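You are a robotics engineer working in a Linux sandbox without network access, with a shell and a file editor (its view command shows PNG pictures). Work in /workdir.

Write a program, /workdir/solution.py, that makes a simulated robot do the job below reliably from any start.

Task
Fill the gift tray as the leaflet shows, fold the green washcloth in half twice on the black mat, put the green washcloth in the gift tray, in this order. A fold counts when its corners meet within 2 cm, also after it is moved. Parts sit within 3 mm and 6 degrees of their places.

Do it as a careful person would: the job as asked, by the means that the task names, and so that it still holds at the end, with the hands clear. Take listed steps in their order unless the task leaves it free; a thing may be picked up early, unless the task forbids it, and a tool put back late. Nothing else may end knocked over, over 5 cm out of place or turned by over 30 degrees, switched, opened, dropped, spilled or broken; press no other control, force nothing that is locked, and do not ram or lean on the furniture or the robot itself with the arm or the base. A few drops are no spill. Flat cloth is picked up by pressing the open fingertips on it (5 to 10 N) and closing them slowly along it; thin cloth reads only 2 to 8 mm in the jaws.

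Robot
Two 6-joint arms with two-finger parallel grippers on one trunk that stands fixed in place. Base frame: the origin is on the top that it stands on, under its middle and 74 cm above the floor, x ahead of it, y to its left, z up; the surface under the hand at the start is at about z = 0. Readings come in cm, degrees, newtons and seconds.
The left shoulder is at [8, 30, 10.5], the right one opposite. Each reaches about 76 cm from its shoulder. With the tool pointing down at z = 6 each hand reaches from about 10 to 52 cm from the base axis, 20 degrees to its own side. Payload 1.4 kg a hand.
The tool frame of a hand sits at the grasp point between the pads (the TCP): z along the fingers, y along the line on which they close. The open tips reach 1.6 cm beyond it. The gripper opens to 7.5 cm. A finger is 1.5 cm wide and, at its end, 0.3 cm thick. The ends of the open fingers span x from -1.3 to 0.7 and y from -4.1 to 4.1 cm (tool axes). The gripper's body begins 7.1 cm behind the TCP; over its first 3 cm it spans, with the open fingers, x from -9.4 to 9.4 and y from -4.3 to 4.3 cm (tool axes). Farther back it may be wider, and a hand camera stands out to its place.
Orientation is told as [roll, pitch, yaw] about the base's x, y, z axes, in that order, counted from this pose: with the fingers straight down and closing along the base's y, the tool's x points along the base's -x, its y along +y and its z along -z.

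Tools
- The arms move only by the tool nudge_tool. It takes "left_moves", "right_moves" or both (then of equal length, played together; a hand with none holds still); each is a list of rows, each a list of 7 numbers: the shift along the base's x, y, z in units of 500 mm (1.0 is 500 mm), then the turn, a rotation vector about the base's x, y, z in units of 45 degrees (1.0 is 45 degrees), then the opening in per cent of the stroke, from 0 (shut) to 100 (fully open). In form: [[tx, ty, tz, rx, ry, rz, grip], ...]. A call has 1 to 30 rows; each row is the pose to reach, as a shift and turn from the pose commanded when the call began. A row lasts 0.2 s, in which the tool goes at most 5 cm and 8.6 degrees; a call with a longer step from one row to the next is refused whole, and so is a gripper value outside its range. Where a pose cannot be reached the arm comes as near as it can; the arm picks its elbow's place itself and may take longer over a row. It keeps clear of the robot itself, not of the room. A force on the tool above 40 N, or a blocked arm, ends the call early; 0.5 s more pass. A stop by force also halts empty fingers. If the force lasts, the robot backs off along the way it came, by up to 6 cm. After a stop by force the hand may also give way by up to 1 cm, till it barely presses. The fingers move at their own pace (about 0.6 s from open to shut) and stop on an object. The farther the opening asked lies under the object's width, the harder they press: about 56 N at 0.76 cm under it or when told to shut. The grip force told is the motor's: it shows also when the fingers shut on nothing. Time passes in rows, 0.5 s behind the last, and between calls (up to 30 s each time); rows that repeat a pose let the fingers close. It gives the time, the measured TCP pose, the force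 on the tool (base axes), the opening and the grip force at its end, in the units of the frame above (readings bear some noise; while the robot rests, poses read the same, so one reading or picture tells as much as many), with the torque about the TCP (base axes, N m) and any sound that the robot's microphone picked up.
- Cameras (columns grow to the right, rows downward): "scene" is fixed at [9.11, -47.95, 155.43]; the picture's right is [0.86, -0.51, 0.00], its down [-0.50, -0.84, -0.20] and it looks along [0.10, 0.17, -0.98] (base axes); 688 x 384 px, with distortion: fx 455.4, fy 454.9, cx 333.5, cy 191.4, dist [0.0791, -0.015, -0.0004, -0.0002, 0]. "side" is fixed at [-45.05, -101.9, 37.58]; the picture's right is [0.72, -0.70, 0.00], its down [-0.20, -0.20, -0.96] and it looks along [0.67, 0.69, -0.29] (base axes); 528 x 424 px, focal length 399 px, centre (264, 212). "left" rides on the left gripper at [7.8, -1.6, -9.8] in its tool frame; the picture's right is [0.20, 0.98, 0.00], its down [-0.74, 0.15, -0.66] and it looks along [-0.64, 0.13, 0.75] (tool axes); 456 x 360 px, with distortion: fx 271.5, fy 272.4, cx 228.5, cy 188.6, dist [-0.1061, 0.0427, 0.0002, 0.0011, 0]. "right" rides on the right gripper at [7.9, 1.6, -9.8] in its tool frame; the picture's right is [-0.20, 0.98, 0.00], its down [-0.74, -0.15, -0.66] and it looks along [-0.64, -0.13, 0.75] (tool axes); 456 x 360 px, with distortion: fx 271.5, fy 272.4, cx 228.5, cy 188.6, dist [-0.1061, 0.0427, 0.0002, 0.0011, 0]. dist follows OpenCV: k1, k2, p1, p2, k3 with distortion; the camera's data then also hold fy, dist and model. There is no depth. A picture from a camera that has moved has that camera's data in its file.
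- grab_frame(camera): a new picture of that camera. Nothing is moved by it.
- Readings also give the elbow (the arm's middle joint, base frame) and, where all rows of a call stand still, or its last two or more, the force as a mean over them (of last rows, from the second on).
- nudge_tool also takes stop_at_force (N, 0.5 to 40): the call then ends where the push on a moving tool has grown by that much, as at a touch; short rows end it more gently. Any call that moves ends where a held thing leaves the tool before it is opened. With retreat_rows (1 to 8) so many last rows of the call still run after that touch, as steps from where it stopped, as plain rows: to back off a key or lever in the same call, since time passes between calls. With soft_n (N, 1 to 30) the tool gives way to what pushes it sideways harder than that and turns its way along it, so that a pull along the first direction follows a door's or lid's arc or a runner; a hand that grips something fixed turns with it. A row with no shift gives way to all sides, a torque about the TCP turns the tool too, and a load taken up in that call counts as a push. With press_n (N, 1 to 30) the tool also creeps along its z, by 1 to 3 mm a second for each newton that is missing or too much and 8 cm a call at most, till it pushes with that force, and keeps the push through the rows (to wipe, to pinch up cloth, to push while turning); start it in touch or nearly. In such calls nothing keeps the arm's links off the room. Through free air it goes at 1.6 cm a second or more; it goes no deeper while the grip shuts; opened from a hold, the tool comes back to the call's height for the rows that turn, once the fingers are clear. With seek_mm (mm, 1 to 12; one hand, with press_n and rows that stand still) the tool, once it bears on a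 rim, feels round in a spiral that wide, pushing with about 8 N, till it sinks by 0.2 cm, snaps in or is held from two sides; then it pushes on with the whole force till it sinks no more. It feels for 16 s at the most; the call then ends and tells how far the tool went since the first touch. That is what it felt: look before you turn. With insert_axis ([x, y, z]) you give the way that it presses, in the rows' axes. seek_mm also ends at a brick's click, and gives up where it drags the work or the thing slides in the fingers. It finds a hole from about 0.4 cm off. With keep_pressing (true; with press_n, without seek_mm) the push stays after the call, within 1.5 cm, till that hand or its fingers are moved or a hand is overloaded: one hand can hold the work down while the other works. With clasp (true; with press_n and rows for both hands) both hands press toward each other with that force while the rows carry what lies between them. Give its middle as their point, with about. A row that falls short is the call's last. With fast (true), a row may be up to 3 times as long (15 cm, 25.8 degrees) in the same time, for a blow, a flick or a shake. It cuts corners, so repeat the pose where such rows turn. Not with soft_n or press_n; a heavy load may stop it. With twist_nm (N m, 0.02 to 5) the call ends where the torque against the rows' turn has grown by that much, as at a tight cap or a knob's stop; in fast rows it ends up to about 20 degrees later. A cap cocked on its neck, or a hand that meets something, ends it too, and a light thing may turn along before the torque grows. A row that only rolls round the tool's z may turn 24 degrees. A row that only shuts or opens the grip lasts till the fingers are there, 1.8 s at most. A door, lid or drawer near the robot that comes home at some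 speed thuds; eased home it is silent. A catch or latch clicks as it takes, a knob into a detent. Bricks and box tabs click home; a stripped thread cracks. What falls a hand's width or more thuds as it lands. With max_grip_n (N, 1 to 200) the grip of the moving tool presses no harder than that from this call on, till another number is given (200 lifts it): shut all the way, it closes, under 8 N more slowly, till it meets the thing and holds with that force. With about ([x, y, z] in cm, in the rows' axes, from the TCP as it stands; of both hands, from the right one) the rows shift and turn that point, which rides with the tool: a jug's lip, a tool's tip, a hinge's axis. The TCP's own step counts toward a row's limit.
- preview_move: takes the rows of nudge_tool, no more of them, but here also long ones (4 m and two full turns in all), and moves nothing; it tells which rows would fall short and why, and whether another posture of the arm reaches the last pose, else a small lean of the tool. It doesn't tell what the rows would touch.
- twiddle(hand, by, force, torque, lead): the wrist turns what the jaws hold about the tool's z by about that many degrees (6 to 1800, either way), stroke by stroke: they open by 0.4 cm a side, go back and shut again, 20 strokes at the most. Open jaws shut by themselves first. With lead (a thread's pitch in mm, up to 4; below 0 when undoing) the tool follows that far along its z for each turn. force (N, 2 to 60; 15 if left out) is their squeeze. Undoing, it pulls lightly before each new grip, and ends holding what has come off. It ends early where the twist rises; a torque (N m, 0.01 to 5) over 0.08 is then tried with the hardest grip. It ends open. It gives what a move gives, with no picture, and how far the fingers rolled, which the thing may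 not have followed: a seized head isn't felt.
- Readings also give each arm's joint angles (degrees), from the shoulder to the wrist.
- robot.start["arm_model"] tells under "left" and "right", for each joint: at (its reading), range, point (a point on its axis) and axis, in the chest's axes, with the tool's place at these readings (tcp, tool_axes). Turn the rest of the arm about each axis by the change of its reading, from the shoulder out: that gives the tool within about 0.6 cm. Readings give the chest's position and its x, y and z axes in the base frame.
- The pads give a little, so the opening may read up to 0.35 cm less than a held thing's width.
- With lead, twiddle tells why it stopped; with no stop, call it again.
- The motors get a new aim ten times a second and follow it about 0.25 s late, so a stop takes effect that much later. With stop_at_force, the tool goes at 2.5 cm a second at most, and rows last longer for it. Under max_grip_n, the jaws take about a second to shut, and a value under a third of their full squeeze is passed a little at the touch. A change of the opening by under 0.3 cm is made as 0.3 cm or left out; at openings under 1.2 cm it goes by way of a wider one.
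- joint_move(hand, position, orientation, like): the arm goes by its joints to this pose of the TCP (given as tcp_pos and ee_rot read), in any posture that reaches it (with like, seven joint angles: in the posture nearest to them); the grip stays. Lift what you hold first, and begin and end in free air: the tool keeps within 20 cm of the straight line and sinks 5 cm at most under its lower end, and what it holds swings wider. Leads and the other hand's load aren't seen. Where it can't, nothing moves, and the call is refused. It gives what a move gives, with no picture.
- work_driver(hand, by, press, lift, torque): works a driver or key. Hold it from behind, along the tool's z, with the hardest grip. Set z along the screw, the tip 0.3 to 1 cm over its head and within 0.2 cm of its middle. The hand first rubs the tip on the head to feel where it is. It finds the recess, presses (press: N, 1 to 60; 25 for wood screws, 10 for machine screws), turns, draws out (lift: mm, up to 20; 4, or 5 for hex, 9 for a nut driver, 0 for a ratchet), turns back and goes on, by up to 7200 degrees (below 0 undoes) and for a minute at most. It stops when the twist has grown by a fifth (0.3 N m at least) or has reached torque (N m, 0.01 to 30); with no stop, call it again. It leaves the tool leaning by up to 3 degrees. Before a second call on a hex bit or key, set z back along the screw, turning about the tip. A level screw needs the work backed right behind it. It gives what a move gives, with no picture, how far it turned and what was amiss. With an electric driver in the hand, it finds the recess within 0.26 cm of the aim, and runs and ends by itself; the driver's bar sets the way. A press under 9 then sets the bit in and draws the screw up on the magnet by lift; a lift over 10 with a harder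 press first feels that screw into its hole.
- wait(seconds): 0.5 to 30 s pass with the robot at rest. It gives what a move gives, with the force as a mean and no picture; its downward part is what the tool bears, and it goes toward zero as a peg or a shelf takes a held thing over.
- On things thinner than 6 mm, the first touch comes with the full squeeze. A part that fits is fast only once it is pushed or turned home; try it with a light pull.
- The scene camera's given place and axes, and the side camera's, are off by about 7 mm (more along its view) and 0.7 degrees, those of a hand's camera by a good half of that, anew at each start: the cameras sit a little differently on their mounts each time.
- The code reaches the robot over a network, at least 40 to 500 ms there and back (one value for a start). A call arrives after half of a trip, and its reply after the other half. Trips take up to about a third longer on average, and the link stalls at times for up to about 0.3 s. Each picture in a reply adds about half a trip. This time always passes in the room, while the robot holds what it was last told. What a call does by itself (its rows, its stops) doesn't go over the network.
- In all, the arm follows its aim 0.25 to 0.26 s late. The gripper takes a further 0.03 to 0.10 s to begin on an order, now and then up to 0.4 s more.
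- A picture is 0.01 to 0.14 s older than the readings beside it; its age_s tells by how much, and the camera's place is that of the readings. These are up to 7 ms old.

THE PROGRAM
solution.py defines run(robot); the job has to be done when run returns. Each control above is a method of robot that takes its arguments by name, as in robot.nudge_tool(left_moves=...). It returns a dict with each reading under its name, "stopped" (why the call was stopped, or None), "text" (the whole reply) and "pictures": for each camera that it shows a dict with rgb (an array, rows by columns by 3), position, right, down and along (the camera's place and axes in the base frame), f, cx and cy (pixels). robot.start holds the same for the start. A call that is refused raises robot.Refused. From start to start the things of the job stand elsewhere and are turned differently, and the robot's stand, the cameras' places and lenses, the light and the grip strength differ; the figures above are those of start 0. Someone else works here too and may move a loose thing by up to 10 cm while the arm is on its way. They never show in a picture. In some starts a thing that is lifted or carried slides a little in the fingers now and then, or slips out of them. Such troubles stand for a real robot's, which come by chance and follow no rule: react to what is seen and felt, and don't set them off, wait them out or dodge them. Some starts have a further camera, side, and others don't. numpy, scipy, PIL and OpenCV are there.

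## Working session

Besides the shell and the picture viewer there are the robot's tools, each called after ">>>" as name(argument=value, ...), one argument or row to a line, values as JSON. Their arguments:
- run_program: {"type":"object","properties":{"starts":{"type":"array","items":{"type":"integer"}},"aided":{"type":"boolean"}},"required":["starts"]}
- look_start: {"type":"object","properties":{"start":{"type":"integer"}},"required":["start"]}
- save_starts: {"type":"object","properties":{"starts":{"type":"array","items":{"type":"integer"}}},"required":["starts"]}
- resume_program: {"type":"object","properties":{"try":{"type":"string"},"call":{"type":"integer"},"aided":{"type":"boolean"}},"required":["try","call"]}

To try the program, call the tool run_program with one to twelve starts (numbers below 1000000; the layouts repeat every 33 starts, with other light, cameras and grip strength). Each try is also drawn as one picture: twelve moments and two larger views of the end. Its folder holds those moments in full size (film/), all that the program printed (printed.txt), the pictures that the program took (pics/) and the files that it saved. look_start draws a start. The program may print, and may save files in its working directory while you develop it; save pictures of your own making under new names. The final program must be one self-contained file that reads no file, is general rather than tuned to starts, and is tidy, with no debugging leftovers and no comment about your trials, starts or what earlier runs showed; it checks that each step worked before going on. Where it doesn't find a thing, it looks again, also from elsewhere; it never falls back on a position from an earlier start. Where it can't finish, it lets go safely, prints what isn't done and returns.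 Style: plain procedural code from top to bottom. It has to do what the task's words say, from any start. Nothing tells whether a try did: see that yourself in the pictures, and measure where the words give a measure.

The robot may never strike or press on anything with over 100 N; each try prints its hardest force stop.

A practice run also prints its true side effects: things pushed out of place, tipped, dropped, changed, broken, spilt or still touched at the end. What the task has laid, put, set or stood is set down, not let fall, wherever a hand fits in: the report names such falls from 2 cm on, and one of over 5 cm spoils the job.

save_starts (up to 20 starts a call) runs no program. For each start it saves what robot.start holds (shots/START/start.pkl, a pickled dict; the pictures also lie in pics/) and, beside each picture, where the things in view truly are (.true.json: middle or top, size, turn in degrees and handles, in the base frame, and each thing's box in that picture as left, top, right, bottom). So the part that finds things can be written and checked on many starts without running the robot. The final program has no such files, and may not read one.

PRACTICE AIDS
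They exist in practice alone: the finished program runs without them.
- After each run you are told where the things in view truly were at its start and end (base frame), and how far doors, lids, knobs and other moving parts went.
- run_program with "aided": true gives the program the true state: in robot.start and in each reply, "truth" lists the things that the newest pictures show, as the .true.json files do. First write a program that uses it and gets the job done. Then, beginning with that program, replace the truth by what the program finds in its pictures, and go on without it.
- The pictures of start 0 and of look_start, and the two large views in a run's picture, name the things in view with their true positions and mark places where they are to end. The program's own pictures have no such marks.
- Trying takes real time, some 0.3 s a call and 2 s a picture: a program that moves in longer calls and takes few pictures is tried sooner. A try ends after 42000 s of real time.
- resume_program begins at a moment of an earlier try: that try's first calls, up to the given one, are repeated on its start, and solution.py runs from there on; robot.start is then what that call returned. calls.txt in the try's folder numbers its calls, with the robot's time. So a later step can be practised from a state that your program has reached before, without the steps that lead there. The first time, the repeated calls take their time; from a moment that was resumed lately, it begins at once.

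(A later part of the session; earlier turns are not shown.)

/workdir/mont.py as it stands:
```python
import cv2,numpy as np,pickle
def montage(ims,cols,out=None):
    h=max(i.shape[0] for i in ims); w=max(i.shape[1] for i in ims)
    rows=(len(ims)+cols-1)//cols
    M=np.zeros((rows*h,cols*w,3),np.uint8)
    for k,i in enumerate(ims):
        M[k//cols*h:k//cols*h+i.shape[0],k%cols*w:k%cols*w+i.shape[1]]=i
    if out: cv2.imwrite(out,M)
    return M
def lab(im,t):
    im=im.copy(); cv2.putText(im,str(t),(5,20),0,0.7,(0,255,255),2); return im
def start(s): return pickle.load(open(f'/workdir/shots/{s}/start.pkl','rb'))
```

>>> run_program(
  starts=[0],
  aided=true,
)

```text
start 0: the program ran to its end; ended at 58 s after 74 calls; force stops 0; side effects: none; picture: runs/003_start0/film.png
truly, at the start (base frame, cm): votive glass middle [7.7, -47.7, 1.8], turned 134.0 degrees; pink votive candle middle [33.8, -69.8, 3.4], turned -14.0 degrees; votive glass middle [26.7, -51.7, 1.8], turned -12.0 degrees; cream votive candle middle [0.6, -60.6, 3.4], turned -79.0 degrees; votive glass middle [47.1, -71.1, 1.8], turned 94.0 degrees; purple votive candle middle [42.2, -52.3, 3.4], turned -54.0 degrees; votive glass middle [55.6, -55.0, 1.8], turned 164.0 degrees; blue votive candle middle [17.2, -70.5, 3.4], turned 107.0 degrees; green washcloth middle [29.9, 1.4, 0.6], its own corners [[14.9, 15.6, 0.6], [15.6, -12.5, 0.6], [44.0, -12.3, 0.6], [43.3, 15.8, 0.6]], 100% lying open; black mat top [29.8, 1.5, 0.3], turned -90.0 degrees; gift tray top [28.8, -28.4, 0.6], turned -90.0 degrees; probe thermometer middle [9.4, -80.0, 0.9], turned 0.0 degrees; jar lid middle [12.2, -88.8, 8.4], turned -150.0 degrees; candle jar middle [12.2, -88.8, 4.5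], turned -150.0 degrees; gift tray middle [28.8, -32.0, 1.4], turned -90.0 degrees; copper tray middle [9.5, -89.5, 0.7], turned -88.0 degrees
truly, at the end (base frame, cm): votive glass middle [7.7, -47.7, 1.8], turned 134.0 degrees; pink votive candle middle [33.8, -69.8, 3.4], turned -14.0 degrees; votive glass middle [26.7, -51.7, 1.8], turned -12.0 degrees; cream votive candle middle [0.6, -60.6, 3.4], turned -79.0 degrees; votive glass middle [47.1, -71.1, 1.8], turned 94.0 degrees; purple votive candle middle [42.2, -52.3, 3.4], turned -54.0 degrees; votive glass middle [55.6, -55.0, 1.8], turned 164.0 degrees; blue votive candle middle [17.2, -70.5, 3.4], turned 107.0 degrees; green washcloth middle [29.9, 1.4, 0.6], its own corners [[14.9, 15.6, 0.6], [15.6, -12.5, 0.6], [44.0, -12.3, 0.6], [43.3, 15.8, 0.6]], 100% lying open; black mat top [29.8, 1.5, 0.3], turned -90.0 degrees; gift tray top [28.8, -28.4, 0.6], turned -90.0 degrees; gift tray middle [28.8, -32.0, 1.4], turned -90.0 degrees; hot plate plug middle [76.2, 23.0, 6.2], turned 90.0 degrees; leaflet middle [56.3, -24.7, 13.3], turned -91.0 degrees; hot plate cord middle [79.4, 14.6, 0.8]; probe thermometer middle [9.4, -80.0, 0.9], turned 0.0 degrees
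 by 10.0 cm and 0.0 degrees; no clear posture reaches the last pose from here)', 'right hand would fall short': 'row 1, 2 (row 1: joint 4 at its end (1 is at the shoulder); short by 10.0 cm and 0.0 degrees; no clear posture reaches the last pose from here)', 'truth': [{'name': 'votive glass', 'centre': [7.7, -47.7, 1.8], 'size': [5.0, 5.0, 3.6], 'yaw': 134.0, 'tilt': 0, 'foot_top_z': [0.0, 3.6]}, {'name': 'pink votive candle', 'centre': [33.8, -69.8, 3.4], 'size': [4.2, 4.2, 6.7], 'yaw': -14.0, 'tilt': 0, 'foot_top_z': [0.0, 6.7]}, {'name': 'votive glass', 'centre': [26.7, -51.7, 1.8], 'size': [5.0, 5.0, 3.6], 'yaw': -12.0, 'tilt': 0, 'foot_top_z': [0.0, 3.6]}, {'name': 'cream votive candle', 'centre': [0.6, -60.6, 3.4], 'size': [4.2, 4.2, 6.7], 'yaw': -79.0, 'tilt': 0, 'foot_top_z': [0.0, 6.7]}, {'name': 'votive glass', 'centre': [47.1, -71.1, 1.8], 'size': [5.0, 5.0, 3.6], 'yaw': 94.0, 'tilt': 0, 'foot_top_z': [0.0, 3.6]}, {'name': 'purple votive candle', 'centre': [42.2, -52.3, 3.4], 'size': [4.2, 4.2, 6.7], 'yaw': -54.0, 'tilt': 0, 'foot_top_z': [0.0, 6.7]}, {'name': 'votive glass', 'centre': [55.6, -55.0, 1.8], 'size': [5.0, 5.0, 3.6], 'yaw': 164.0, 'tilt': 0, 'foot_top_z': [0.0, 3.6]}, {'name': 'blue votive candle', 'centre': [17.2, -70.5, 3.4], 'size': [4.2, 4.2, 6.7], 'yaw': 107.0, 'tilt': 0, 'foot_top_z': [0.0, 6.7]}, {'name': 'green washcloth', 'centre': [29.9, 1.4, 0.6], 'corners': [[14.9, 15.6, 0.6], [15.6, -12.5, 0.6], [44.0, -12.3, 0.6], [43.3, 15.8, 0.6]], 'top_z': 0.7, 'own_corners': [[14.9, 15.6, 0.6], [15.6, -12.5, 0.6], [44.0, -12.3, 0.6], [43.3, 15.8, 0.6]], 'lies_open': 1.0}, {'name': 'black mat', 'top': [29.8, 1.5, 0.3], 'size': [32.0, 31.0], 'yaw': -90.0}, {'name': 'gift tray', 'top': [28.8, -28.4, 0.6], 'size': [20.0, 23.2], 'yaw': -90.0}, {'name':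 'gift tray', 'centre': [28.8, -32.0, 1.4], 'size': [28.4, 24.4, 2.8], 'yaw': -90.0, 'tilt': 0, 'foot_top_z': [0.0, 2.8]}, {'name': 'hot plate plug', 'centre': [76.2, 23.0, 6.2], 'size': [3.6, 4.0, 4.3], 'yaw': 90.0, 'tilt': 90, 'foot_top_z': [4.2, 8.2]}, {'name': 'leaflet', 'centre': [56.3, -24.7, 13.3], 'size': [42.0, 19.3, 26.5], 'yaw': -91.0, 'tilt': 0, 'foot_top_z': [0.0, 26.5]}, {'name': 'hot plate cord', 'centre': [79.4, 14.6, 0.8], 'corners': [[76.7, 22.7, 1.9], [83.0, 4.5, 3.0], [83.3, 5.0, 2.6], [78.5, 23.0, 0.3]], 'top_z': 3.2}, {'name': 'probe thermometer', 'centre': [9.4, -80.0, 0.9], 'size': [24.3, 2.7, 1.7], 'yaw': 0.0, 'tilt': 0, 'foot_top_z': [0.0, 1.7]}], 'pictures': {}}
```

```bash
cd /workdir; ls runs/003_start0 runs/003_start0/pics; cut -c1-220 runs/003_start0/printed.txt | head -130
```

```text
runs/003_start0:
calls.txt
film
film.png
log.pkl
pics
printed.txt
solution.py

runs/003_start0/pics:
000_left.json
000_left.png
000_right.json
000_right.png
000_scene.json
000_scene.png
000_side.json
000_side.png
002_right.json
002_right.png
005_right.json
005_right.png
008_right.json
008_right.png
010_right.json
010_right.png
012_right.json
012_right.png
015_right.json
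015_right.png
081_right.json
081_right.png
083_right.json
083_right.png
/workdir/runs/003_start0 ['.link', 'solution.py', 'printed.txt', 'pics']
mv [0. 0. 3.] [0. 0. 0.] 1.44 0.8 [18.62, -62.78, 14.67] [-1.1, 0.1, -0.3] [-4.4, 8.2, -4.6] 7.5 None []
time_s: 0.8
left_tcp_pos: [39.76, 29.61, 10.89]
left_ee_rot: [-0.3, 1.2, 0.0]
left_force: [0.8, -0.6, -0.7]
left_ft_torque: [-0.01, 0.01, 0.0]
left_finger_gap: 7.5
left_gripper_force: 0.0
left_joint angles: [0.4, 25.7, 0.0, 76.8, 78.7, 89.7, 0.4]
left_elbow: [19.52, 29.91, 34.3]
right_tcp_pos: [18.62, -62.78, 14.67]
right_ee_rot: [-1.1, 0.1, -0.3]
right_force: [-4.4, 8.2, -4.6]
right_ft_torque: [-0.07, -0.04, -0.04]
right_finger_gap: 7.5
right_gripper_force: 0.0
right_joint angles: [-62.3, 21.3, 0.0, 74.2, 83.6, 90.6, -62.0]
right_elbow: [11.4, -40.28, 35.09]
right joints allow a turn about the tool's z of: [190.0, -50.0]
chest position: [0.01, 0.0, 10.49]
chest axes: [[1.0, 0.0, 0.0], [0.0, 1.0, 0.0], [0.0, 0.0, 1.0]]
pic 0.8071653842926025 dict_keys(['stopped', 'text', 'taken', 'truth', 'pictures'])
taken
mv [10. 10.  0.] [0. 0. 0.] 2.56 2.5 [28.66, -52.76, 14.39] [-0.5, 0.2, -0.1] [-2.2, 0.5, -1.6] 7.5 None []
mv [ 0. 10.  0.] [0. 0. 0.] 2.19 3.9 [28.72, -42.83, 14.73] [-0.3, 0.1, -0.1] [4.5, -4.6, 3.7] 7.5 None []
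pic 0.820138692855835 dict_keys(['stopped', 'text', 'taken', 'truth', 'pictures'])
mv [0. 0. 0.] [0. 0. 0.] 2.30 5.6 [28.69, -42.82, 14.76] [-0.3, 0.0, -0.1] [1.5, -0.7, 0.7] 4.5 None []
pic 1.1552793979644775 dict_keys(['stopped', 'text', 'taken', 'truth', 'pictures'])
mv [0. 0. 0.] [0. 0. 0.] 2.54 7.3 [28.69, -42.8, 14.71] [-0.4, -0.1, -0.1] [1.6, -1.7, 1.9] 2.2 None []
pic 0.8037848472595215 dict_keys(['stopped', 'text', 'taken', 'truth', 'pictures'])
mv [0. 0. 0.] [0. 0. 0.] 2.38 9.0 [28.67, -42.8, 14.71] [-0.3, -0.1, -0.1] [-0.7, -0.7, 0.6] 0.0 None []
pic 0.8281772136688232 dict_keys(['stopped', 'text', 'taken', 'truth', 'pictures'])
mv [0. 0. 0.] [0. 0. 0.] 2.62 10.9 [28.68, -42.88, 14.69] [-0.6, 0.0, -0.1] [0.4, -0.6, -0.1] 7.5 None []
pic 1.2465794086456299 dict_keys(['stopped', 'text', 'taken', 'truth', 'pictures'])
mv [0.2 0.  0. ] [0. 0. 0.] 1.29 11.8 [28.79, -42.82, 14.7] [-0.6, 0.0, 0.0] [-2.3, 0.5, -1.8] 7.5 None []
mv [0.2 0.  0. ] [0. 0. 0.] 1.24 12.6 [29.07, -42.78, 14.69] [-0.7, -0.1, 0.0] [-2.1, 1.0, -0.4] 7.5 None []
mv [0.2 0.  0. ] [0. 0. 0.] 1.24 13.4 [29.19, -42.84, 14.68] [-0.6, 0.0, 0.0] [-3.5, 0.3, -1.5] 7.5 None []
mv [0.2 0.  0. ] [0. 0. 0.] 1.25 14.2 [29.42, -42.84, 14.63] [-0.6, 0.0, 0.0] [-2.0, 1.3, -1.8] 7.5 None []
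mv [0.2 0.  0. ] [0. 0. 0.] 1.27 14.9 [29.68, -42.82, 14.69] [-0.7, -0.2, 0.0] [-2.4, 0.7, -0.8] 7.5 None []
mv [0.2 0.  0. ] [0. 0. 0.] 1.32 15.7 [29.87, -42.9, 14.65] [-0.7, -0.2, 0.0] [-2.2, 0.1, -0.7] 7.5 None []
mv [-0.2  0.   0. ] [0. 0. 0.] 1.45 16.5 [29.89, -42.87, 14.65] [-0.7, -0.2, 0.0] [0.8, -1.6, 0.9] 7.5 None []
mv [-0.2  0.   0. ] [0. 0. 0.] 1.76 17.3 [29.66, -42.85, 14.58] [-0.6, 0.0, -0.1] [2.1, 0.0, 0.3] 7.5 None []
mv [-0.2  0.   0. ] [0. 0. 0.] 1.34 18.1 [29.52, -42.84, 14.65] [-0.6, 0.1, -0.2] [-1.7, 0.4, -2.5] 7.5 None []
mv [-0.2  0.   0. ] [0. 0. 0.] 1.23 18.9 [29.39, -42.76, 14.67] [-0.6, 0.0, -0.2] [2.8, -1.0, 2.2] 7.5 None []
mv [-0.2  0.   0. ] [0. 0. 0.] 1.21 19.7 [29.17, -42.75, 14.62] [-0.6, 0.1, -0.2] [6.9, -2.1, 3.2] 7.5 None []
mv [-0.2  0.   0. ] [0. 0. 0.] 1.35 20.5 [28.91, -42.72, 14.69] [-0.6, 0.0, -0.2] [1.9, -0.7, 1.1] 7.5 None []
mv [-0.2  0.   0. ] [0. 0. 0.] 1.23 21.2 [28.64, -42.71, 14.6] [-0.6, 0.2, 0.0] [-1.6, 0.6, -1.2] 7.5 None []
mv [-0.2  0.   0. ] [0. 0. 0.] 1.28 22.0 [28.5, -42.71, 14.68] [-0.6, 0.1, -0.1] [4.1, -1.3, 2.5] 7.5 None []
mv [-0.2  0.   0. ] [0. 0. 0.] 1.89 22.8 [28.28, -42.75, 14.68] [-0.6, 0.2, -0.2] [2.4, -0.4, -0.5] 7.5 None []
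mv [-0.2  0.   0. ] [0. 0. 0.] 1.42 23.6 [28.13, -42.76, 14.74] [-0.6, 0.1, -0.2] [1.6, -0.6, 1.5] 7.5 None []
mv [0.  0.2 0. ] [0. 0. 0.] 1.34 24.4 [28.12, -42.67, 14.7] [-0.6, 0.0, -0.1] [-1.2, -0.8, -1.0] 7.5 None []
mv [0.  0.2 0. ] [0. 0. 0.] 1.51 25.2 [28.01, -42.5, 14.69] [-0.6, 0.2, 0.0] [1.5, -1.7, 1.2] 7.5 None []
mv [0.  0.2 0. ] [0. 0. 0.] 1.35 26.0 [27.92, -42.32, 14.65] [-0.5, 0.2, 0.0] [1.1, -0.9, 1.6] 7.5 None []
mv [0.  0.2 0. ] [0. 0. 0.] 1.25 26.8 [28.02, -42.12, 14.67] [-0.6, 0.1, 0.0] [0.2, -0.8, 1.2] 7.5 None []
mv [0.  0.2 0. ] [0. 0. 0.] 1.39 27.6 [28.07, -41.9, 14.63] [-0.5, 0.2, 0.0] [2.8, -1.9, 2.1] 7.5 None []
mv [0.  0.2 0. ] [0. 0. 0.] 1.89 28.3 [28.02, -41.69, 14.66] [-0.6, 0.1, 0.0] [1.3, -0.5, 1.2] 7.5 None []
mv [ 0.  -0.2  0. ] [0. 0. 0.] 1.35 29.1 [27.99, -41.78, 14.66] [-0.6, 0.1, -0.1] [1.6, -0.3, 1.3] 7.5 None []
mv [ 0.  -0.2  0. ] [0. 0. 0.] 1.48 29.9 [27.96, -41.88, 14.67] [-0.6, 0.1, -0.1] [0.3, -0.1, 0.6] 7.5 None []
mv [ 0.  -0.2  0. ] [0. 0. 0.] 1.37 30.7 [27.87, -42.05, 14.67] [-0.6, 0.1, -0.2] [0.2, 0.8, 0.0] 7.5 None []
mv [ 0.  -0.2  0. ] [0. 0. 0.] 1.45 31.5 [27.85, -42.29, 14.69] [-0.6, 0.0, -0.2] [-1.0, 1.0, 0.4] 7.5 None []
mv [ 0.  -0.2  0. ] [0. 0. 0.] 1.36 32.3 [27.89, -42.44, 14.65] [-0.6, 0.1, -0.2] [-2.2, 1.6, -0.7] 7.5 None []
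mv [ 0.  -0.2  0. ] [0. 0. 0.] 1.37 33.1 [27.91, -42.66, 14.64] [-0.6, 0.1, -0.2] [1.0, 0.7, 0.3] 7.5 None []
mv [ 0.  -0.2  0. ] [0. 0. 0.] 2.38 33.9 [27.86, -42.85, 14.62] [-0.6, 0.1, -0.2] [-1.9, 2.5, -2.0] 7.5 None []
mv [ 0.  -0.2  0. ] [0. 0. 0.] 2.11 34.6 [27.86, -43.01, 14.63] [-0.6, 0.1, -0.2] [-0.9, 1.6, -1.4] 7.5 None []
mv [ 0.  -0.2  0. ] [0. 0. 0.] 1.61 35.4 [27.93, -43.34, 14.66] [-0.7, 0.0, -0.2] [-3.2, 2.4, -2.5] 7.5 None []
mv [ 0.  -0.2  0. ] [0. 0. 0.] 1.34 36.2 [27.89, -43.48, 14.63] [-0.7, 0.1, -0.2] [-2.7, 1.0, -2.2] 7.5 None []
mv [ 0.   0.  -0.2] [0. 0. 0.] 1.30 37.0 [27.99, -43.55, 14.6] [-0.7, -0.1, -0.2] [2.7, -0.1, 2.8] 7.5 None []
mv [ 0.   0.  -0.2] [0. 0. 0.] 1.49 37.8 [28.02, -43.54, 14.56] [-0.8, -0.2, -0.2] [3.8, -1.4, 2.7] 7.5 None []
mv [ 0.   0.  -0.2] [0. 0. 0.] 1.28 38.6 [28.07, -43.59, 14.32] [-0.8, -0.2, -0.1] [4.8, -1.0, 3.5] 7.5 None []
mv [ 0.   0.  -0.2] [0. 0. 0.] 1.82 39.4 [28.03, -43.58, 14.04] [-0.8, -0.2, -0.1] [2.3, 0.2, 1.9] 7.5 None []
mv [ 0.   0.  -0.2] [0. 0. 0.] 1.26 40.2 [28.03, -43.59, 13.81] [-0.8, -0.1, -0.1] [0.7, -0.5, 2.1] 7.5 None []
mv [ 0.   0.  -0.2] [0. 0. 0.] 1.39 40.9 [27.98, -43.59, 13.63] [-0.7, 0.0, -0.1] [1.0, -0.2, 2.3] 7.5 None []
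mv [ 0.   0.  -0.2] [0. 0. 0.] 1.35 41.7 [28.04, -43.6, 13.49] [-0.8, -0.1, -0.1] [1.3, 0.1, 1.6] 7.5 None []
mv [ 0.   0.  -0.2] [0. 0. 0.] 1.28 42.5 [28.05, -43.61, 13.26] [-0.8, -0.1, -0.1] [0.7, 0.2, 1.6] 7.5 None []
mv [ 0.   0.  -0.2] [0. 0. 0.] 1.30 43.3 [28.04, -43.6, 13.02] [-0.7, -0.1, -0.1] [0.5, 0.0, 1.0] 7.5 None []
mv [ 0.   0.  -0.2] [0. 0. 0.] 1.25 44.1 [28.04, -43.6, 12.83] [-0.7, -0.1, -0.1] [1.4, -0.4, 1.2] 7.5 None []
mv [0.  0.  0.2] [0. 0. 0.] 1.79 44.9 [27.99, -43.6, 12.88] [-0.7, 0.0, -0.1] [-2.7, 1.2, -1.5] 7.5 None []
mv [0.  0.  0.2] [0. 0. 0.] 1.23 45.7 [28.07, -43.58, 13.02] [-0.8, -0.1, 0.0] [-2.2, 1.4, -2.1] 7.5 None []
mv [0.  0.  0.2] [0. 0. 0.] 1.75 46.4 [28.01, -43.61, 13.17] [-0.7, 0.0, -0.1] [-6.5, 3.6, -4.5] 7.5 None []
mv [0.  0.  0.2] [0. 0. 0.] 1.60 47.2 [28.02, -43.58, 13.41] [-0.7, 0.0, -0.1] [-0.7, 1.0, -2.0] 7.5 None []
mv [0.  0.  0.2] [0. 0. 0.] 1.26 48.0 [28.03, -43.58, 13.58] [-0.7, 0.0, -0.1] [-1.3, 1.2, -1.9] 7.5 None []
mv [0.  0.  0.2] [0. 0. 0.] 1.28 48.8 [28.0, -43.57, 13.76] [-0.7, 0.0, -0.1] [-1.5, 1.2, -2.2] 7.5 None []
mv [0.  0.  0.2] [0. 0. 0.] 1.35 49.6 [27.99, -43.56, 13.95] [-0.7, 0.0, -0.1] [-0.8, 0.8, -1.4] 7.5 None []
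mv [0.  0.  0.2] [0. 0. 0.] 1.82 50.4 [28.01, -43.57, 14.24] [-0.7, -0.1, -0.1] [1.4, -0.2, -0.1] 7.5 None []
mv [0.  0.  0.2] [0. 0. 0.] 1.18 51.2 [28.0, -43.49, 14.39] [-0.7, 0.0, 0.0] [-2.1, 0.8, -3.8] 7.5 None []
mv [0.  0.  0.2] [0. 0. 0.] 1.19 52.0 [28.02, -43.58, 14.67] [-0.7, -0.1, -0.1] [-0.7, 0.8, -2.3] 7.5 None []
mv [0.  0.  0.2] [0. 0. 0.] 1.22 52.8 [28.02, -43.61, 14.84] [-0.8, -0.1, -0.1] [-3.3, 1.7, -1.9] 7.5 None []
mv [0.  0.  0.2] [0. 0. 0.] 1.25 53.5 [28.01, -43.56, 14.97] [-0.8, -0.1, -0.1] [-1.3, 0.4, -2.3] 7.5 None []
mv [0.  0.  0.2] [0. 0. 0.] 1.38 54.3 [28.06, -43.63, 15.22] [-0.8, -0.2, -0.1] [-1.7, 0.8, -0.9] 7.5 None []
mv [0.  0.  0.2] [0. 0. 0.] 1.32 55.1 [28.05, -43.62, 15.39] [-0.8, -0.1, -0.1] [-1.7, 1.9, -1.4] 7.5 None []
mv [-8.  0.  0.] [0. 0. 0.] 2.60 56.3 [20.35, -43.6, 15.46] [-0.9, -0.1, 0.0] [3.8, -1.2, 4.4] 7.5 None []
pic 1.0704007148742676 dict_keys(['stopped', 'text', 'taken', 'truth', 'pictures'])
mv [0. 0. 6.] [ 0. 10.  0.] 1.50 57.2 [20.03, -43.5, 17.07] [-0.9, 2.8, -0.4] [-3.1, 0.5, -1.5] 7.5 None []
pic 0.897515058517456 dict_keys(['stopped', 'text', 'taken', 'truth', 'pictures'])
{'stopped': None, 'text': 'right hand would fall short: row 1, 2 (row 1: joint 4 at its end (1 is at the shoulder); short by 10.0 cm and 0.0 degrees; no clear posture reaches the last pose from here)', 'right hand would 
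```

```bash
cd /workdir; python3 -c "
from mont import *
import glob
montage([lab(cv2.resize(cv2.imread(f),None,fx=1.4,fy=1.4,interpolation=cv2.INTER_CUBIC),f[-13:-4]) for f in sorted(glob.glob('runs/003_start0/pics/*_right.png'))[2:]],3,'v/a.png')
"; head -5 runs/003_start0/calls.txt; ls -la runs/003_start0/film runs/003_start0
```

```text
1 0.8 s nudge_tool
2 0.9 s grab_frame
3 2.5 s nudge_tool
4 3.9 s nudge_tool
5 4.0 s grab_frame
runs/003_start0:
total 5024
drwxr-xr-x 4 agent agent    4096 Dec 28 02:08 .
drwxr-xr-x 3 agent agent    4096 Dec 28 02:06 ..
-rw-r--r-- 1 agent agent    1536 Jan  1  1970 calls.txt
drwxr-xr-x 2 agent agent    4096 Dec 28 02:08 film
-rw-r--r-- 1 agent agent 1139932 Jan  1  1970 film.png
-rw-r--r-- 1 agent agent 3964236 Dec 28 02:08 log.pkl
drwxr-xr-x 2 agent agent    4096 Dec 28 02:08 pics
-rw-r--r-- 1 agent agent   11205 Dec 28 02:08 printed.txt
-rw-r--r-- 1 agent agent    1510 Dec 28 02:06 solution.py

runs/003_start0/film:
total 2984
drwxr-xr-x 2 agent agent   4096 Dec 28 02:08 .
drwxr-xr-x 4 agent agent   4096 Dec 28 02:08 ..
-rw-r--r-- 1 agent agent 274821 Jan  1  1970 00_0s.png
-rw-r--r-- 1 agent agent 246594 Jan  1  1970 01_6s.png
-rw-r--r-- 1 agent agent 246685 Jan  1  1970 02_11s.png
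-rw-r--r-- 1 agent agent 246841 Jan  1  1970 03_17s.png
-rw-r--r-- 1 agent agent 246618 Jan  1  1970 04_22s.png
-rw-r--r-- 1 agent agent 246481 Jan  1  1970 05_28s.png
-rw-r--r-- 1 agent agent 246284 Jan  1  1970 06_33s.png
-rw-r--r-- 1 agent agent 246604 Jan  1  1970 07_39s.png
-rw-r--r-- 1 agent agent 246709 Jan  1  1970 08_44s.png
-rw-r--r-- 1 agent agent 246393 Jan  1  1970 09_50s.png
-rw-r--r-- 1 agent agent 246490 Jan  1  1970 10_55s.png
-rw-r--r-- 1 agent agent 270327 Jan  1  1970 11_58s.png
```

View /workdir/v/a.png

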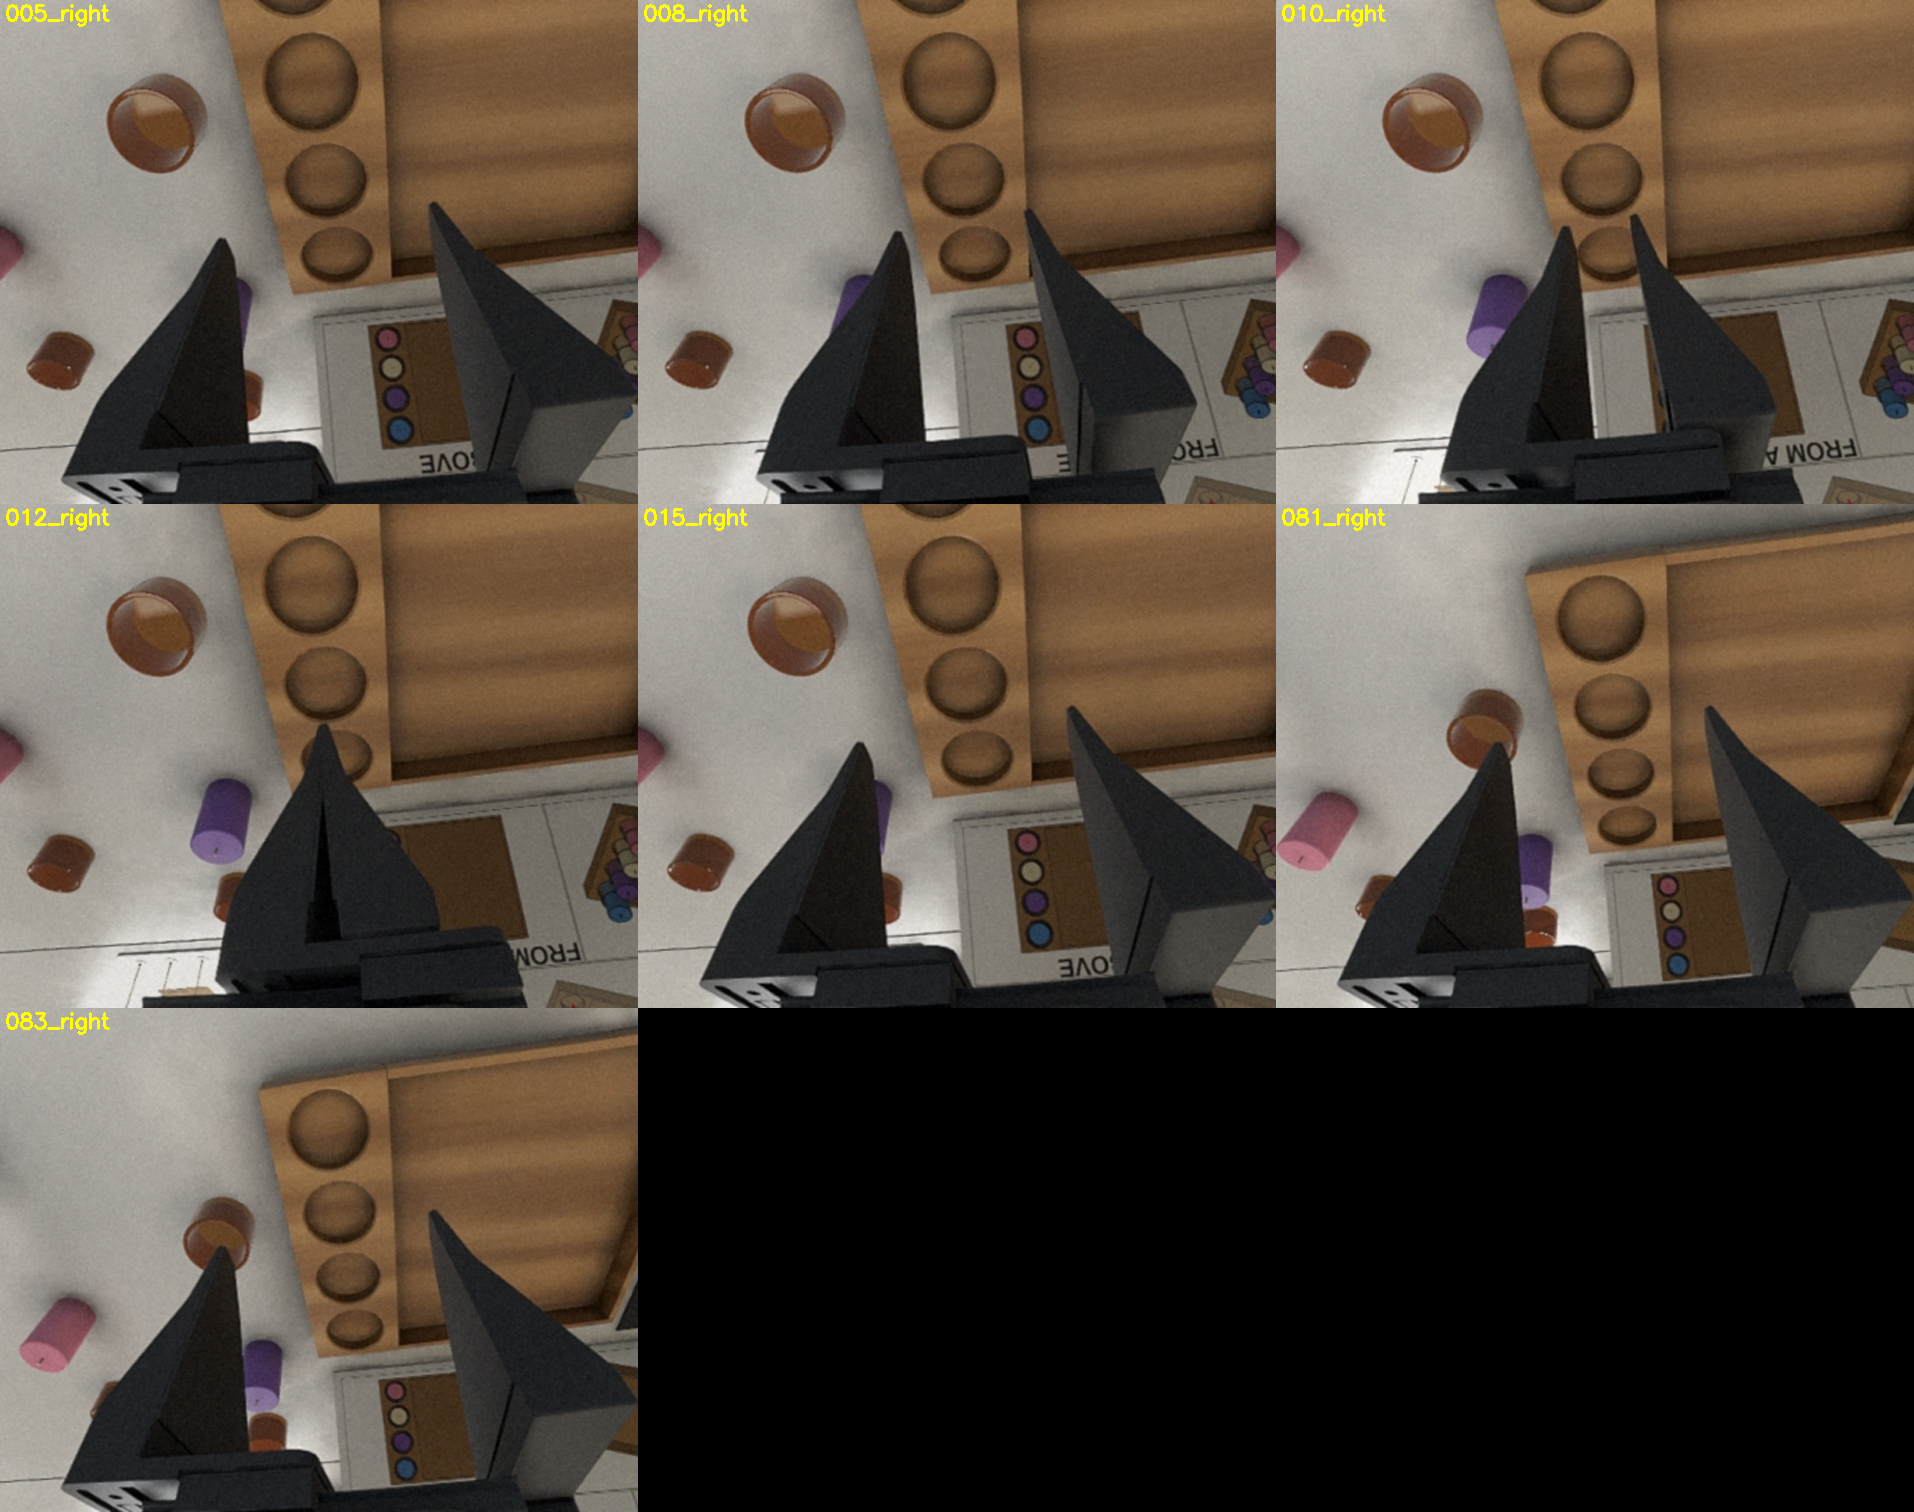

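View /workdir/runs/003_start0/film.png

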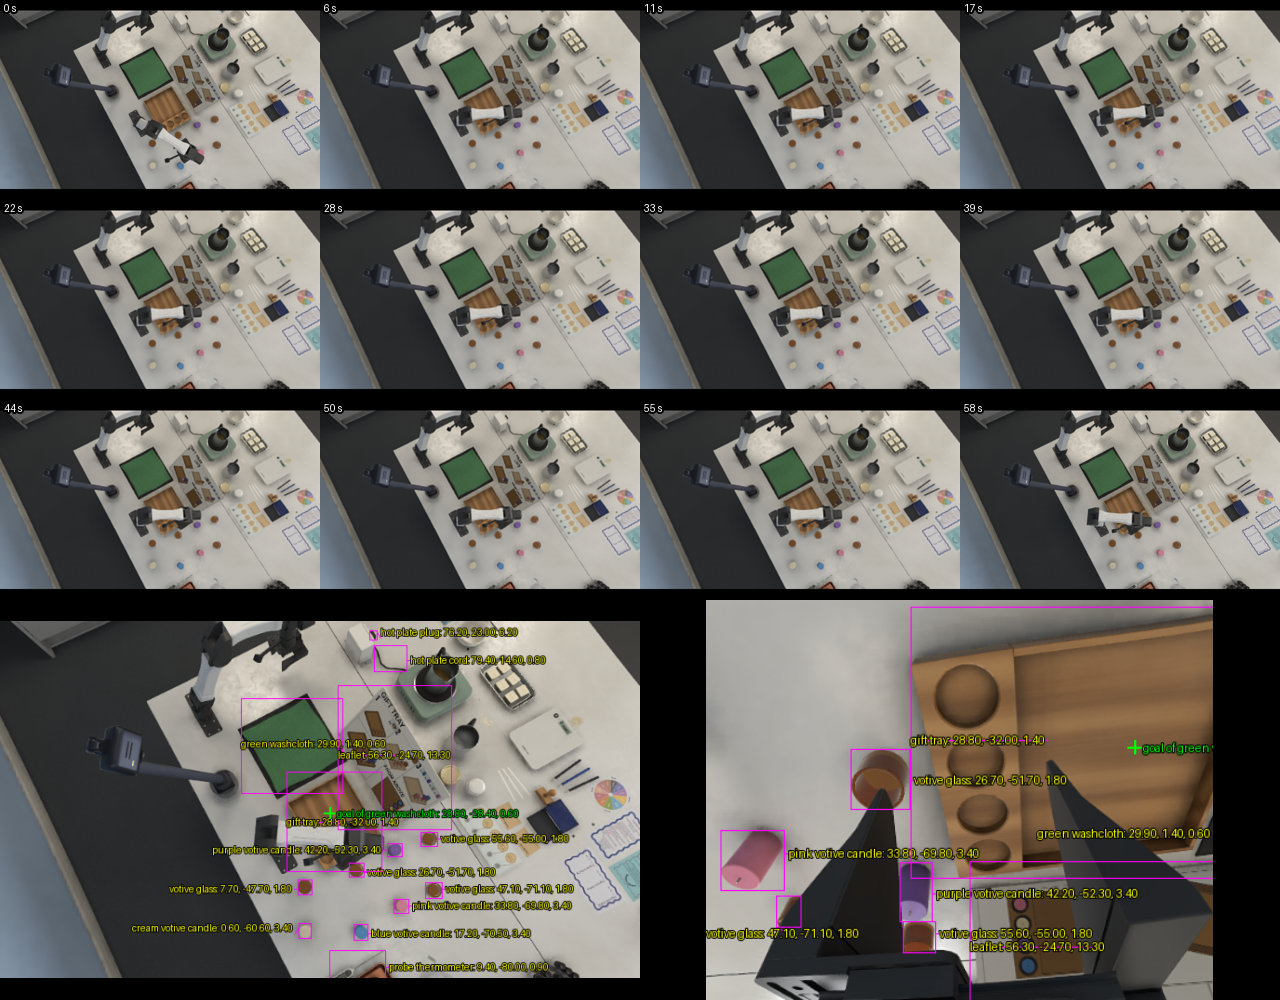

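```bash
cd /workdir; mkdir -p src; cat > src/dev0.py <<'E'
import numpy as np, time, pickle, os, cv2
from scipy.spatial.transform import Rotation as Rot
DOWN=np.diag([-1.,1.,-1.])
SIDE={'left':1,'right':-1}
S={}
def rot(rpy): return Rot.from_euler('xyz',rpy,degrees=True).as_matrix()@DOWN
def ori(yaw=0,lean=0):
    """lean>0: fingers point away from the camera side"""
    return Rot.from_euler('ZY',[yaw,-lean],degrees=True).as_matrix()@DOWN
def ik(hand,p,R):
    p=np.asarray(p,float); s=SIDE[hand]
    w=p+R@np.array([-4.4,0,-16.5])-np.array([6,30*s,10.5])
    az=np.arctan2(w[...,1],w[...,0])
    e=np.stack([np.cos(az),np.sin(az),0*az],-1); t=np.stack([-np.sin(az),np.cos(az),0*az],-1)
    a=R[...,2]; ae=(a*e).sum(-1); at=(a*t).sum(-1)
    pitch=np.arctan2(ae,a[...,2])%(2*np.pi)
    r=np.hypot(w[...,0],w[...,1])-2-7.46*np.sin(pitch); z=w[...,2]-7.46*np.cos(pitch)
    L1,L2=26.4,25.23; d=np.hypot(r,z)
    c=(d*d-L1*L1-L2*L2)/(2*L1*L2); bend=np.arccos(np.clip(c,-1,1))
    j2=np.arctan2(r,z)-np.arctan2(L2*np.sin(bend),L1+L2*np.cos(bend))
    j4=np.degrees(bend)+13.75; j2=np.degrees(j2); j5=np.degrees(pitch)-j2-j4
    x0=e*np.cos(pitch)[...,None]; x0[...,2]=-np.sin(pitch); y0=np.cross(a,x0)
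    j7=np.degrees(np.arctan2((R[...,0]*y0).sum(-1),(R[...,0]*x0).sum(-1)))
    return np.stack([-s*np.degrees(az),j2,j4,j5,90+s*np.degrees(np.arcsin(at)),-s*j7],-1),L1+L2-d
def init(robot):
    S['robot']=robot; S['r']=dict(robot.start); S['grip']={h:robot.start[h+'_finger_gap']/7.5*100 for h in SIDE}; S['log']=[]
def pose(h): return np.array(S['r'][h+'_tcp_pos']),rot(S['r'][h+'_ee_rot'])
def note(r,tag=''):
    S['r']=r
    print(f"{tag} t={r['time_s']}",*[f"| {h[0]} {r[h+'_tcp_pos']} {r[h+'_ee_rot']} F{r[h+'_force']} g{r[h+'_finger_gap']}" for h in S.get('show',SIDE)],r['stopped'] or '')
def run_path(paths,tag='',hold=0,step=3.0,turn=7.0,**k):
    """paths: hand -> list of (pos,R,grip) way points"""
    cur={h:pose(h)+(S['grip'][h],) for h in paths}; dense={h:[] for h in paths}; st=dict(cur)
    for i in range(len(next(iter(paths.values())))):
        n=1
        for h in paths:
            p,R,g=paths[h][i]; n=max(n,np.linalg.norm(p-cur[h][0])/step,np.degrees(Rot.from_matrix(R@cur[h][1].T).magnitude())/turn)
        n=int(np.ceil(n))
        for h in paths:
            p,R,g=paths[h][i]; p0,R0,g0=cur[h]; rv=Rot.from_matrix(R@R0.T).as_rotvec()
            for j in range(1,n+1): dense[h].append((p0+(np.array(p)-p0)*j/n,Rot.from_rotvec(rv*j/n).as_matrix()@R0,g))
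            cur[h]=(np.array(p,float),R,g)
    for h in paths: dense[h]+=[dense[h][-1]]*hold
    N=len(dense[h])
    for a in range(0,N,30):
        args={h+'_moves':[list((p-st[h][0])/50)+list(Rot.from_matrix(R@st[h][1].T).as_rotvec(degrees=True)/45)+[float(np.clip(g,0,100))] for p,R,g in dense[h][a:a+30]] for h in paths}
        t=time.time(); r=S['robot'].nudge_tool(**args,**k); note(r,f'{tag}[{time.time()-t:.1f}s]')
        for h in paths: st[h]=dense[h][min(a+30,N)-1]; S['grip'][h]=st[h][2]
        if r['stopped']: break
    return r
def go(h,p=None,R=None,g=None,d=None,**k):
    p0,R0=pose(h)
    p=p0 if p is None else np.array(p,float)
    if d is not None: p=p+d
    return run_path({h:[(p,R0 if R is None else R,S['grip'][h] if g is None else g)]},**k)
def pic(c,tag=''):
    r=S['robot'].grab_frame(camera=c); p=r['pictures'][c]
    S['log'].append(dict(cam=c,tag=tag,pic=p,truth=r.get('truth'),r={k:v for k,v in S['r'].items() if k not in('pictures','truth','text','arm_model')})); 
    if 'truth' in r: S['truth']=r['truth']
    return p
def dump(): pickle.dump(S['log'],open('log.pkl','wb'))
def true(name): return [t for t in S.get('truth',[]) if t['name']==name]
E
python3 -c "
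exec(open('src/dev0.py').read())
from mont import start
np.set_printoptions(precision=1,suppress=True)
for s in (0,3,18,20):
  d=start(s)
  for h in SIDE: print(ik(h,d[h+'_tcp_pos'],rot(d[h+'_ee_rot'])),d[h+'_joint angles'])
import json,glob
for s in range(33):
  T=[]
  for f in glob.glob(f'shots/{s}/pics/*.true.json'):
    for t in json.load(open(f))['things']:
      if 'votive' in t['name'] and (t['name'][:2],t['centre'][:2]) not in T: T.append((t['name'][:2],t['centre'][:2]))
  P=np.array([t[1] for t in T]); D=np.linalg.norm(P[:,None]-P,axis=2)+np.eye(len(P))*99
  r=np.hypot(P[:,0]-6,P[:,1]+30); o=np.argsort(-r)
  print(s,len(T),'mind %.1f'%D.min(),' '.join('%s%.0f'%(T[i][0],r[i]) for i in o))
"
cat > src/exp.py <<'E'
def run(robot):
    init(robot); S['show']=['right']; h='right'
    go(h,d=[0,0,2.5])
    for p,yaw,lean in [((22,-42,14),0,0),((16,-42,14),0,10),((22,-38,20),0,15),((26,-42,8),0,0),((32,-42,8),0,0),((20,-42,8),0,0),((20,-42,14),30,0),((28,-40,14),60,0),((28,-40,14),-40,0),((28,-40,14),-90,0),((24,-28,14),0,0),((28,-28,25),0,25),((30,-20,14),40,0),((26,-42,14),0,-8),((22,-42,14),0,0),((22,-50,14),0,0),((22,-42,14),0,0)]:
        print(ik(h,p,ori(yaw,lean)))
        go(h,p,ori(yaw,lean),hold=1); pic(h)
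        if yaw in(-90,60,-40) or p==(22,-50,14): pic('side')
    go(h,(20,-62,14),ori(-60,0)); pic(h); pic('side'); go(h,(20,-62,14),ori(-135,0)); pic(h); pic('side'); go(h,g=0,hold=3); pic('side');pic(h); go(h,(20,-62,14),ori(40,0),g=100); pic('side');pic(h)
    dump()
E
cat src/dev0.py src/exp.py > solution.py
```

```text
(array([ 0.4, 25.7, 77. , 78.5, 89.7,  0.4]), np.float64(7.672656063916847)) [0.4, 25.7, 0.0, 76.8, 78.7, 89.7, 0.4]
(array([-62.2,  21.2,  81.4,  76.6,  90.6, -62. ]), np.float64(8.738464804174242)) [-62.2, 21.2, 0.0, 81.3, 76.7, 90.6, -62.0]
(array([ 0.4, 25.9, 75.8, 79.5, 89.8,  0.4]), np.float64(7.387039675045372)) [0.4, 25.9, 0.0, 75.7, 79.6, 89.8, 0.4]
(array([ 0.4, 26. , 73.6, 81.8, 89.7, -0.1]), np.float64(6.876782156821932)) [0.4, 26.0, 0.0, 73.4, 82.0, 89.7, -0.1]
(array([ 0.4, 25.8, 75.2, 80. , 89.7,  0.5]), np.float64(7.248248992426298)) [0.4, 25.8, 0.0, 75.0, 80.2, 89.7, 0.5]
(array([-78.6,  17.2,  86.8,  76.1,  90.2, -78.1]), np.float64(10.12997215712501)) [-78.6, 17.3, 0.0, 86.6, 76.2, 90.2, -78.1]
(array([ 0.4, 25.8, 75.5, 80. , 89.6,  0.4]), np.float64(7.3065153751806164)) [0.4, 25.8, 0.0, 75.4, 80.2, 89.6, 0.4]
(array([-79.1,   1.1, 105.5,  73.6,  90.3, -78.7]), np.float64(15.66799844444808)) [-79.1, 1.0, 0.0, 105.4, 73.7, 90.3, -78.7]
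0 8 mind 13.4 vo58 vo56 pi49 pu43 bl42 cr31 vo30 vo18
1 8 mind 7.6 vo58 cr49 bl45 pu43 pi35 vo34 vo33 vo30
2 8 mind 9.2 pu52 vo50 vo39 vo38 pi37 bl34 vo28 cr26
3 8 mind 8.7 vo59 vo50 pi47 vo35 bl34 pu33 vo27 cr14
4 8 mind 8.8 vo56 bl48 vo46 vo43 cr38 vo33 pi31 pu17
5 8 mind 7.5 pi52 bl49 vo44 pu43 vo39 vo31 cr28 vo23
6 8 mind 9.3 vo60 pu47 vo46 cr43 vo40 bl37 pi30 vo22
7 8 mind 8.0 pu53 bl47 vo46 vo40 cr40 pi35 vo32 vo19
8 8 mind 8.2 vo59 bl45 vo43 pu36 vo32 vo29 pi26 cr14
9 8 mind 7.9 pu52 vo46 vo45 pi38 vo33 bl29 vo23 cr13
10 8 mind 9.4 pu63 pi48 vo47 bl44 vo37 vo32 vo27 cr19
11 8 mind 7.6 vo56 vo47 pi44 pu40 cr38 bl35 vo25 vo18
12 8 mind 9.6 pu55 vo54 vo47 vo44 pi40 cr37 bl28 vo26
13 8 mind 7.7 vo49 cr36 pu30 vo25 vo23 bl18 vo17 pi15
14 8 mind 8.6 cr56 vo47 pu47 bl41 vo35 vo34 pi28 vo28
15 8 mind 8.3 pu50 vo48 vo45 pi38 cr36 vo34 vo21 bl13
16 8 mind 6.8 vo62 vo60 pi46 cr45 pu40 vo39 vo37 bl13
17 8 mind 8.3 pi53 vo52 vo43 bl42 cr37 pu36 vo34 vo21
18 8 mind 9.8 vo57 vo49 pi47 pu44 vo38 vo34 cr32 bl27
19 8 mind 8.5 cr43 vo40 vo30 vo20 bl19 vo18 pi16 pu12
20 8 mind 8.7 bl54 vo51 pu47 vo39 vo38 vo34 pi31 cr12
21 8 mind 8.9 bl57 pu51 vo42 cr41 vo32 vo31 vo28 pi23
22 8 mind 8.4 vo50 vo48 bl48 vo46 pi40 cr38 pu32 vo24
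23 8 mind 7.4 vo54 pi48 vo43 vo37 vo35 pu34 bl27 cr22
24 8 mind 8.0 vo53 pu45 vo37 vo35 vo30 bl22 pi20 cr18
25 8 mind 7.3 vo60 pi55 vo42 pu41 vo35 bl32 cr28 vo21
26 8 mind 9.2 bl54 vo46 vo42 vo42 pu40 cr34 pi31 vo17
27 8 mind 8.1 vo48 bl45 vo45 pi42 vo36 cr34 pu31 vo27
28 8 mind 7.2 pu53 vo50 pi49 vo37 bl36 vo27 vo26 cr18
29 8 mind 8.0 pu58 vo55 vo45 vo44 pi41 cr35 vo32 bl26
30 8 mind 7.9 vo51 cr47 vo46 vo46 pu43 bl41 vo29 pi29
31 8 mind 7.3 vo55 pu52 bl46 vo40 vo36 pi29 vo29 cr15
32 8 mind 9.1 vo56 pu47 vo47 vo46 bl39 pi35 vo32 cr16
```

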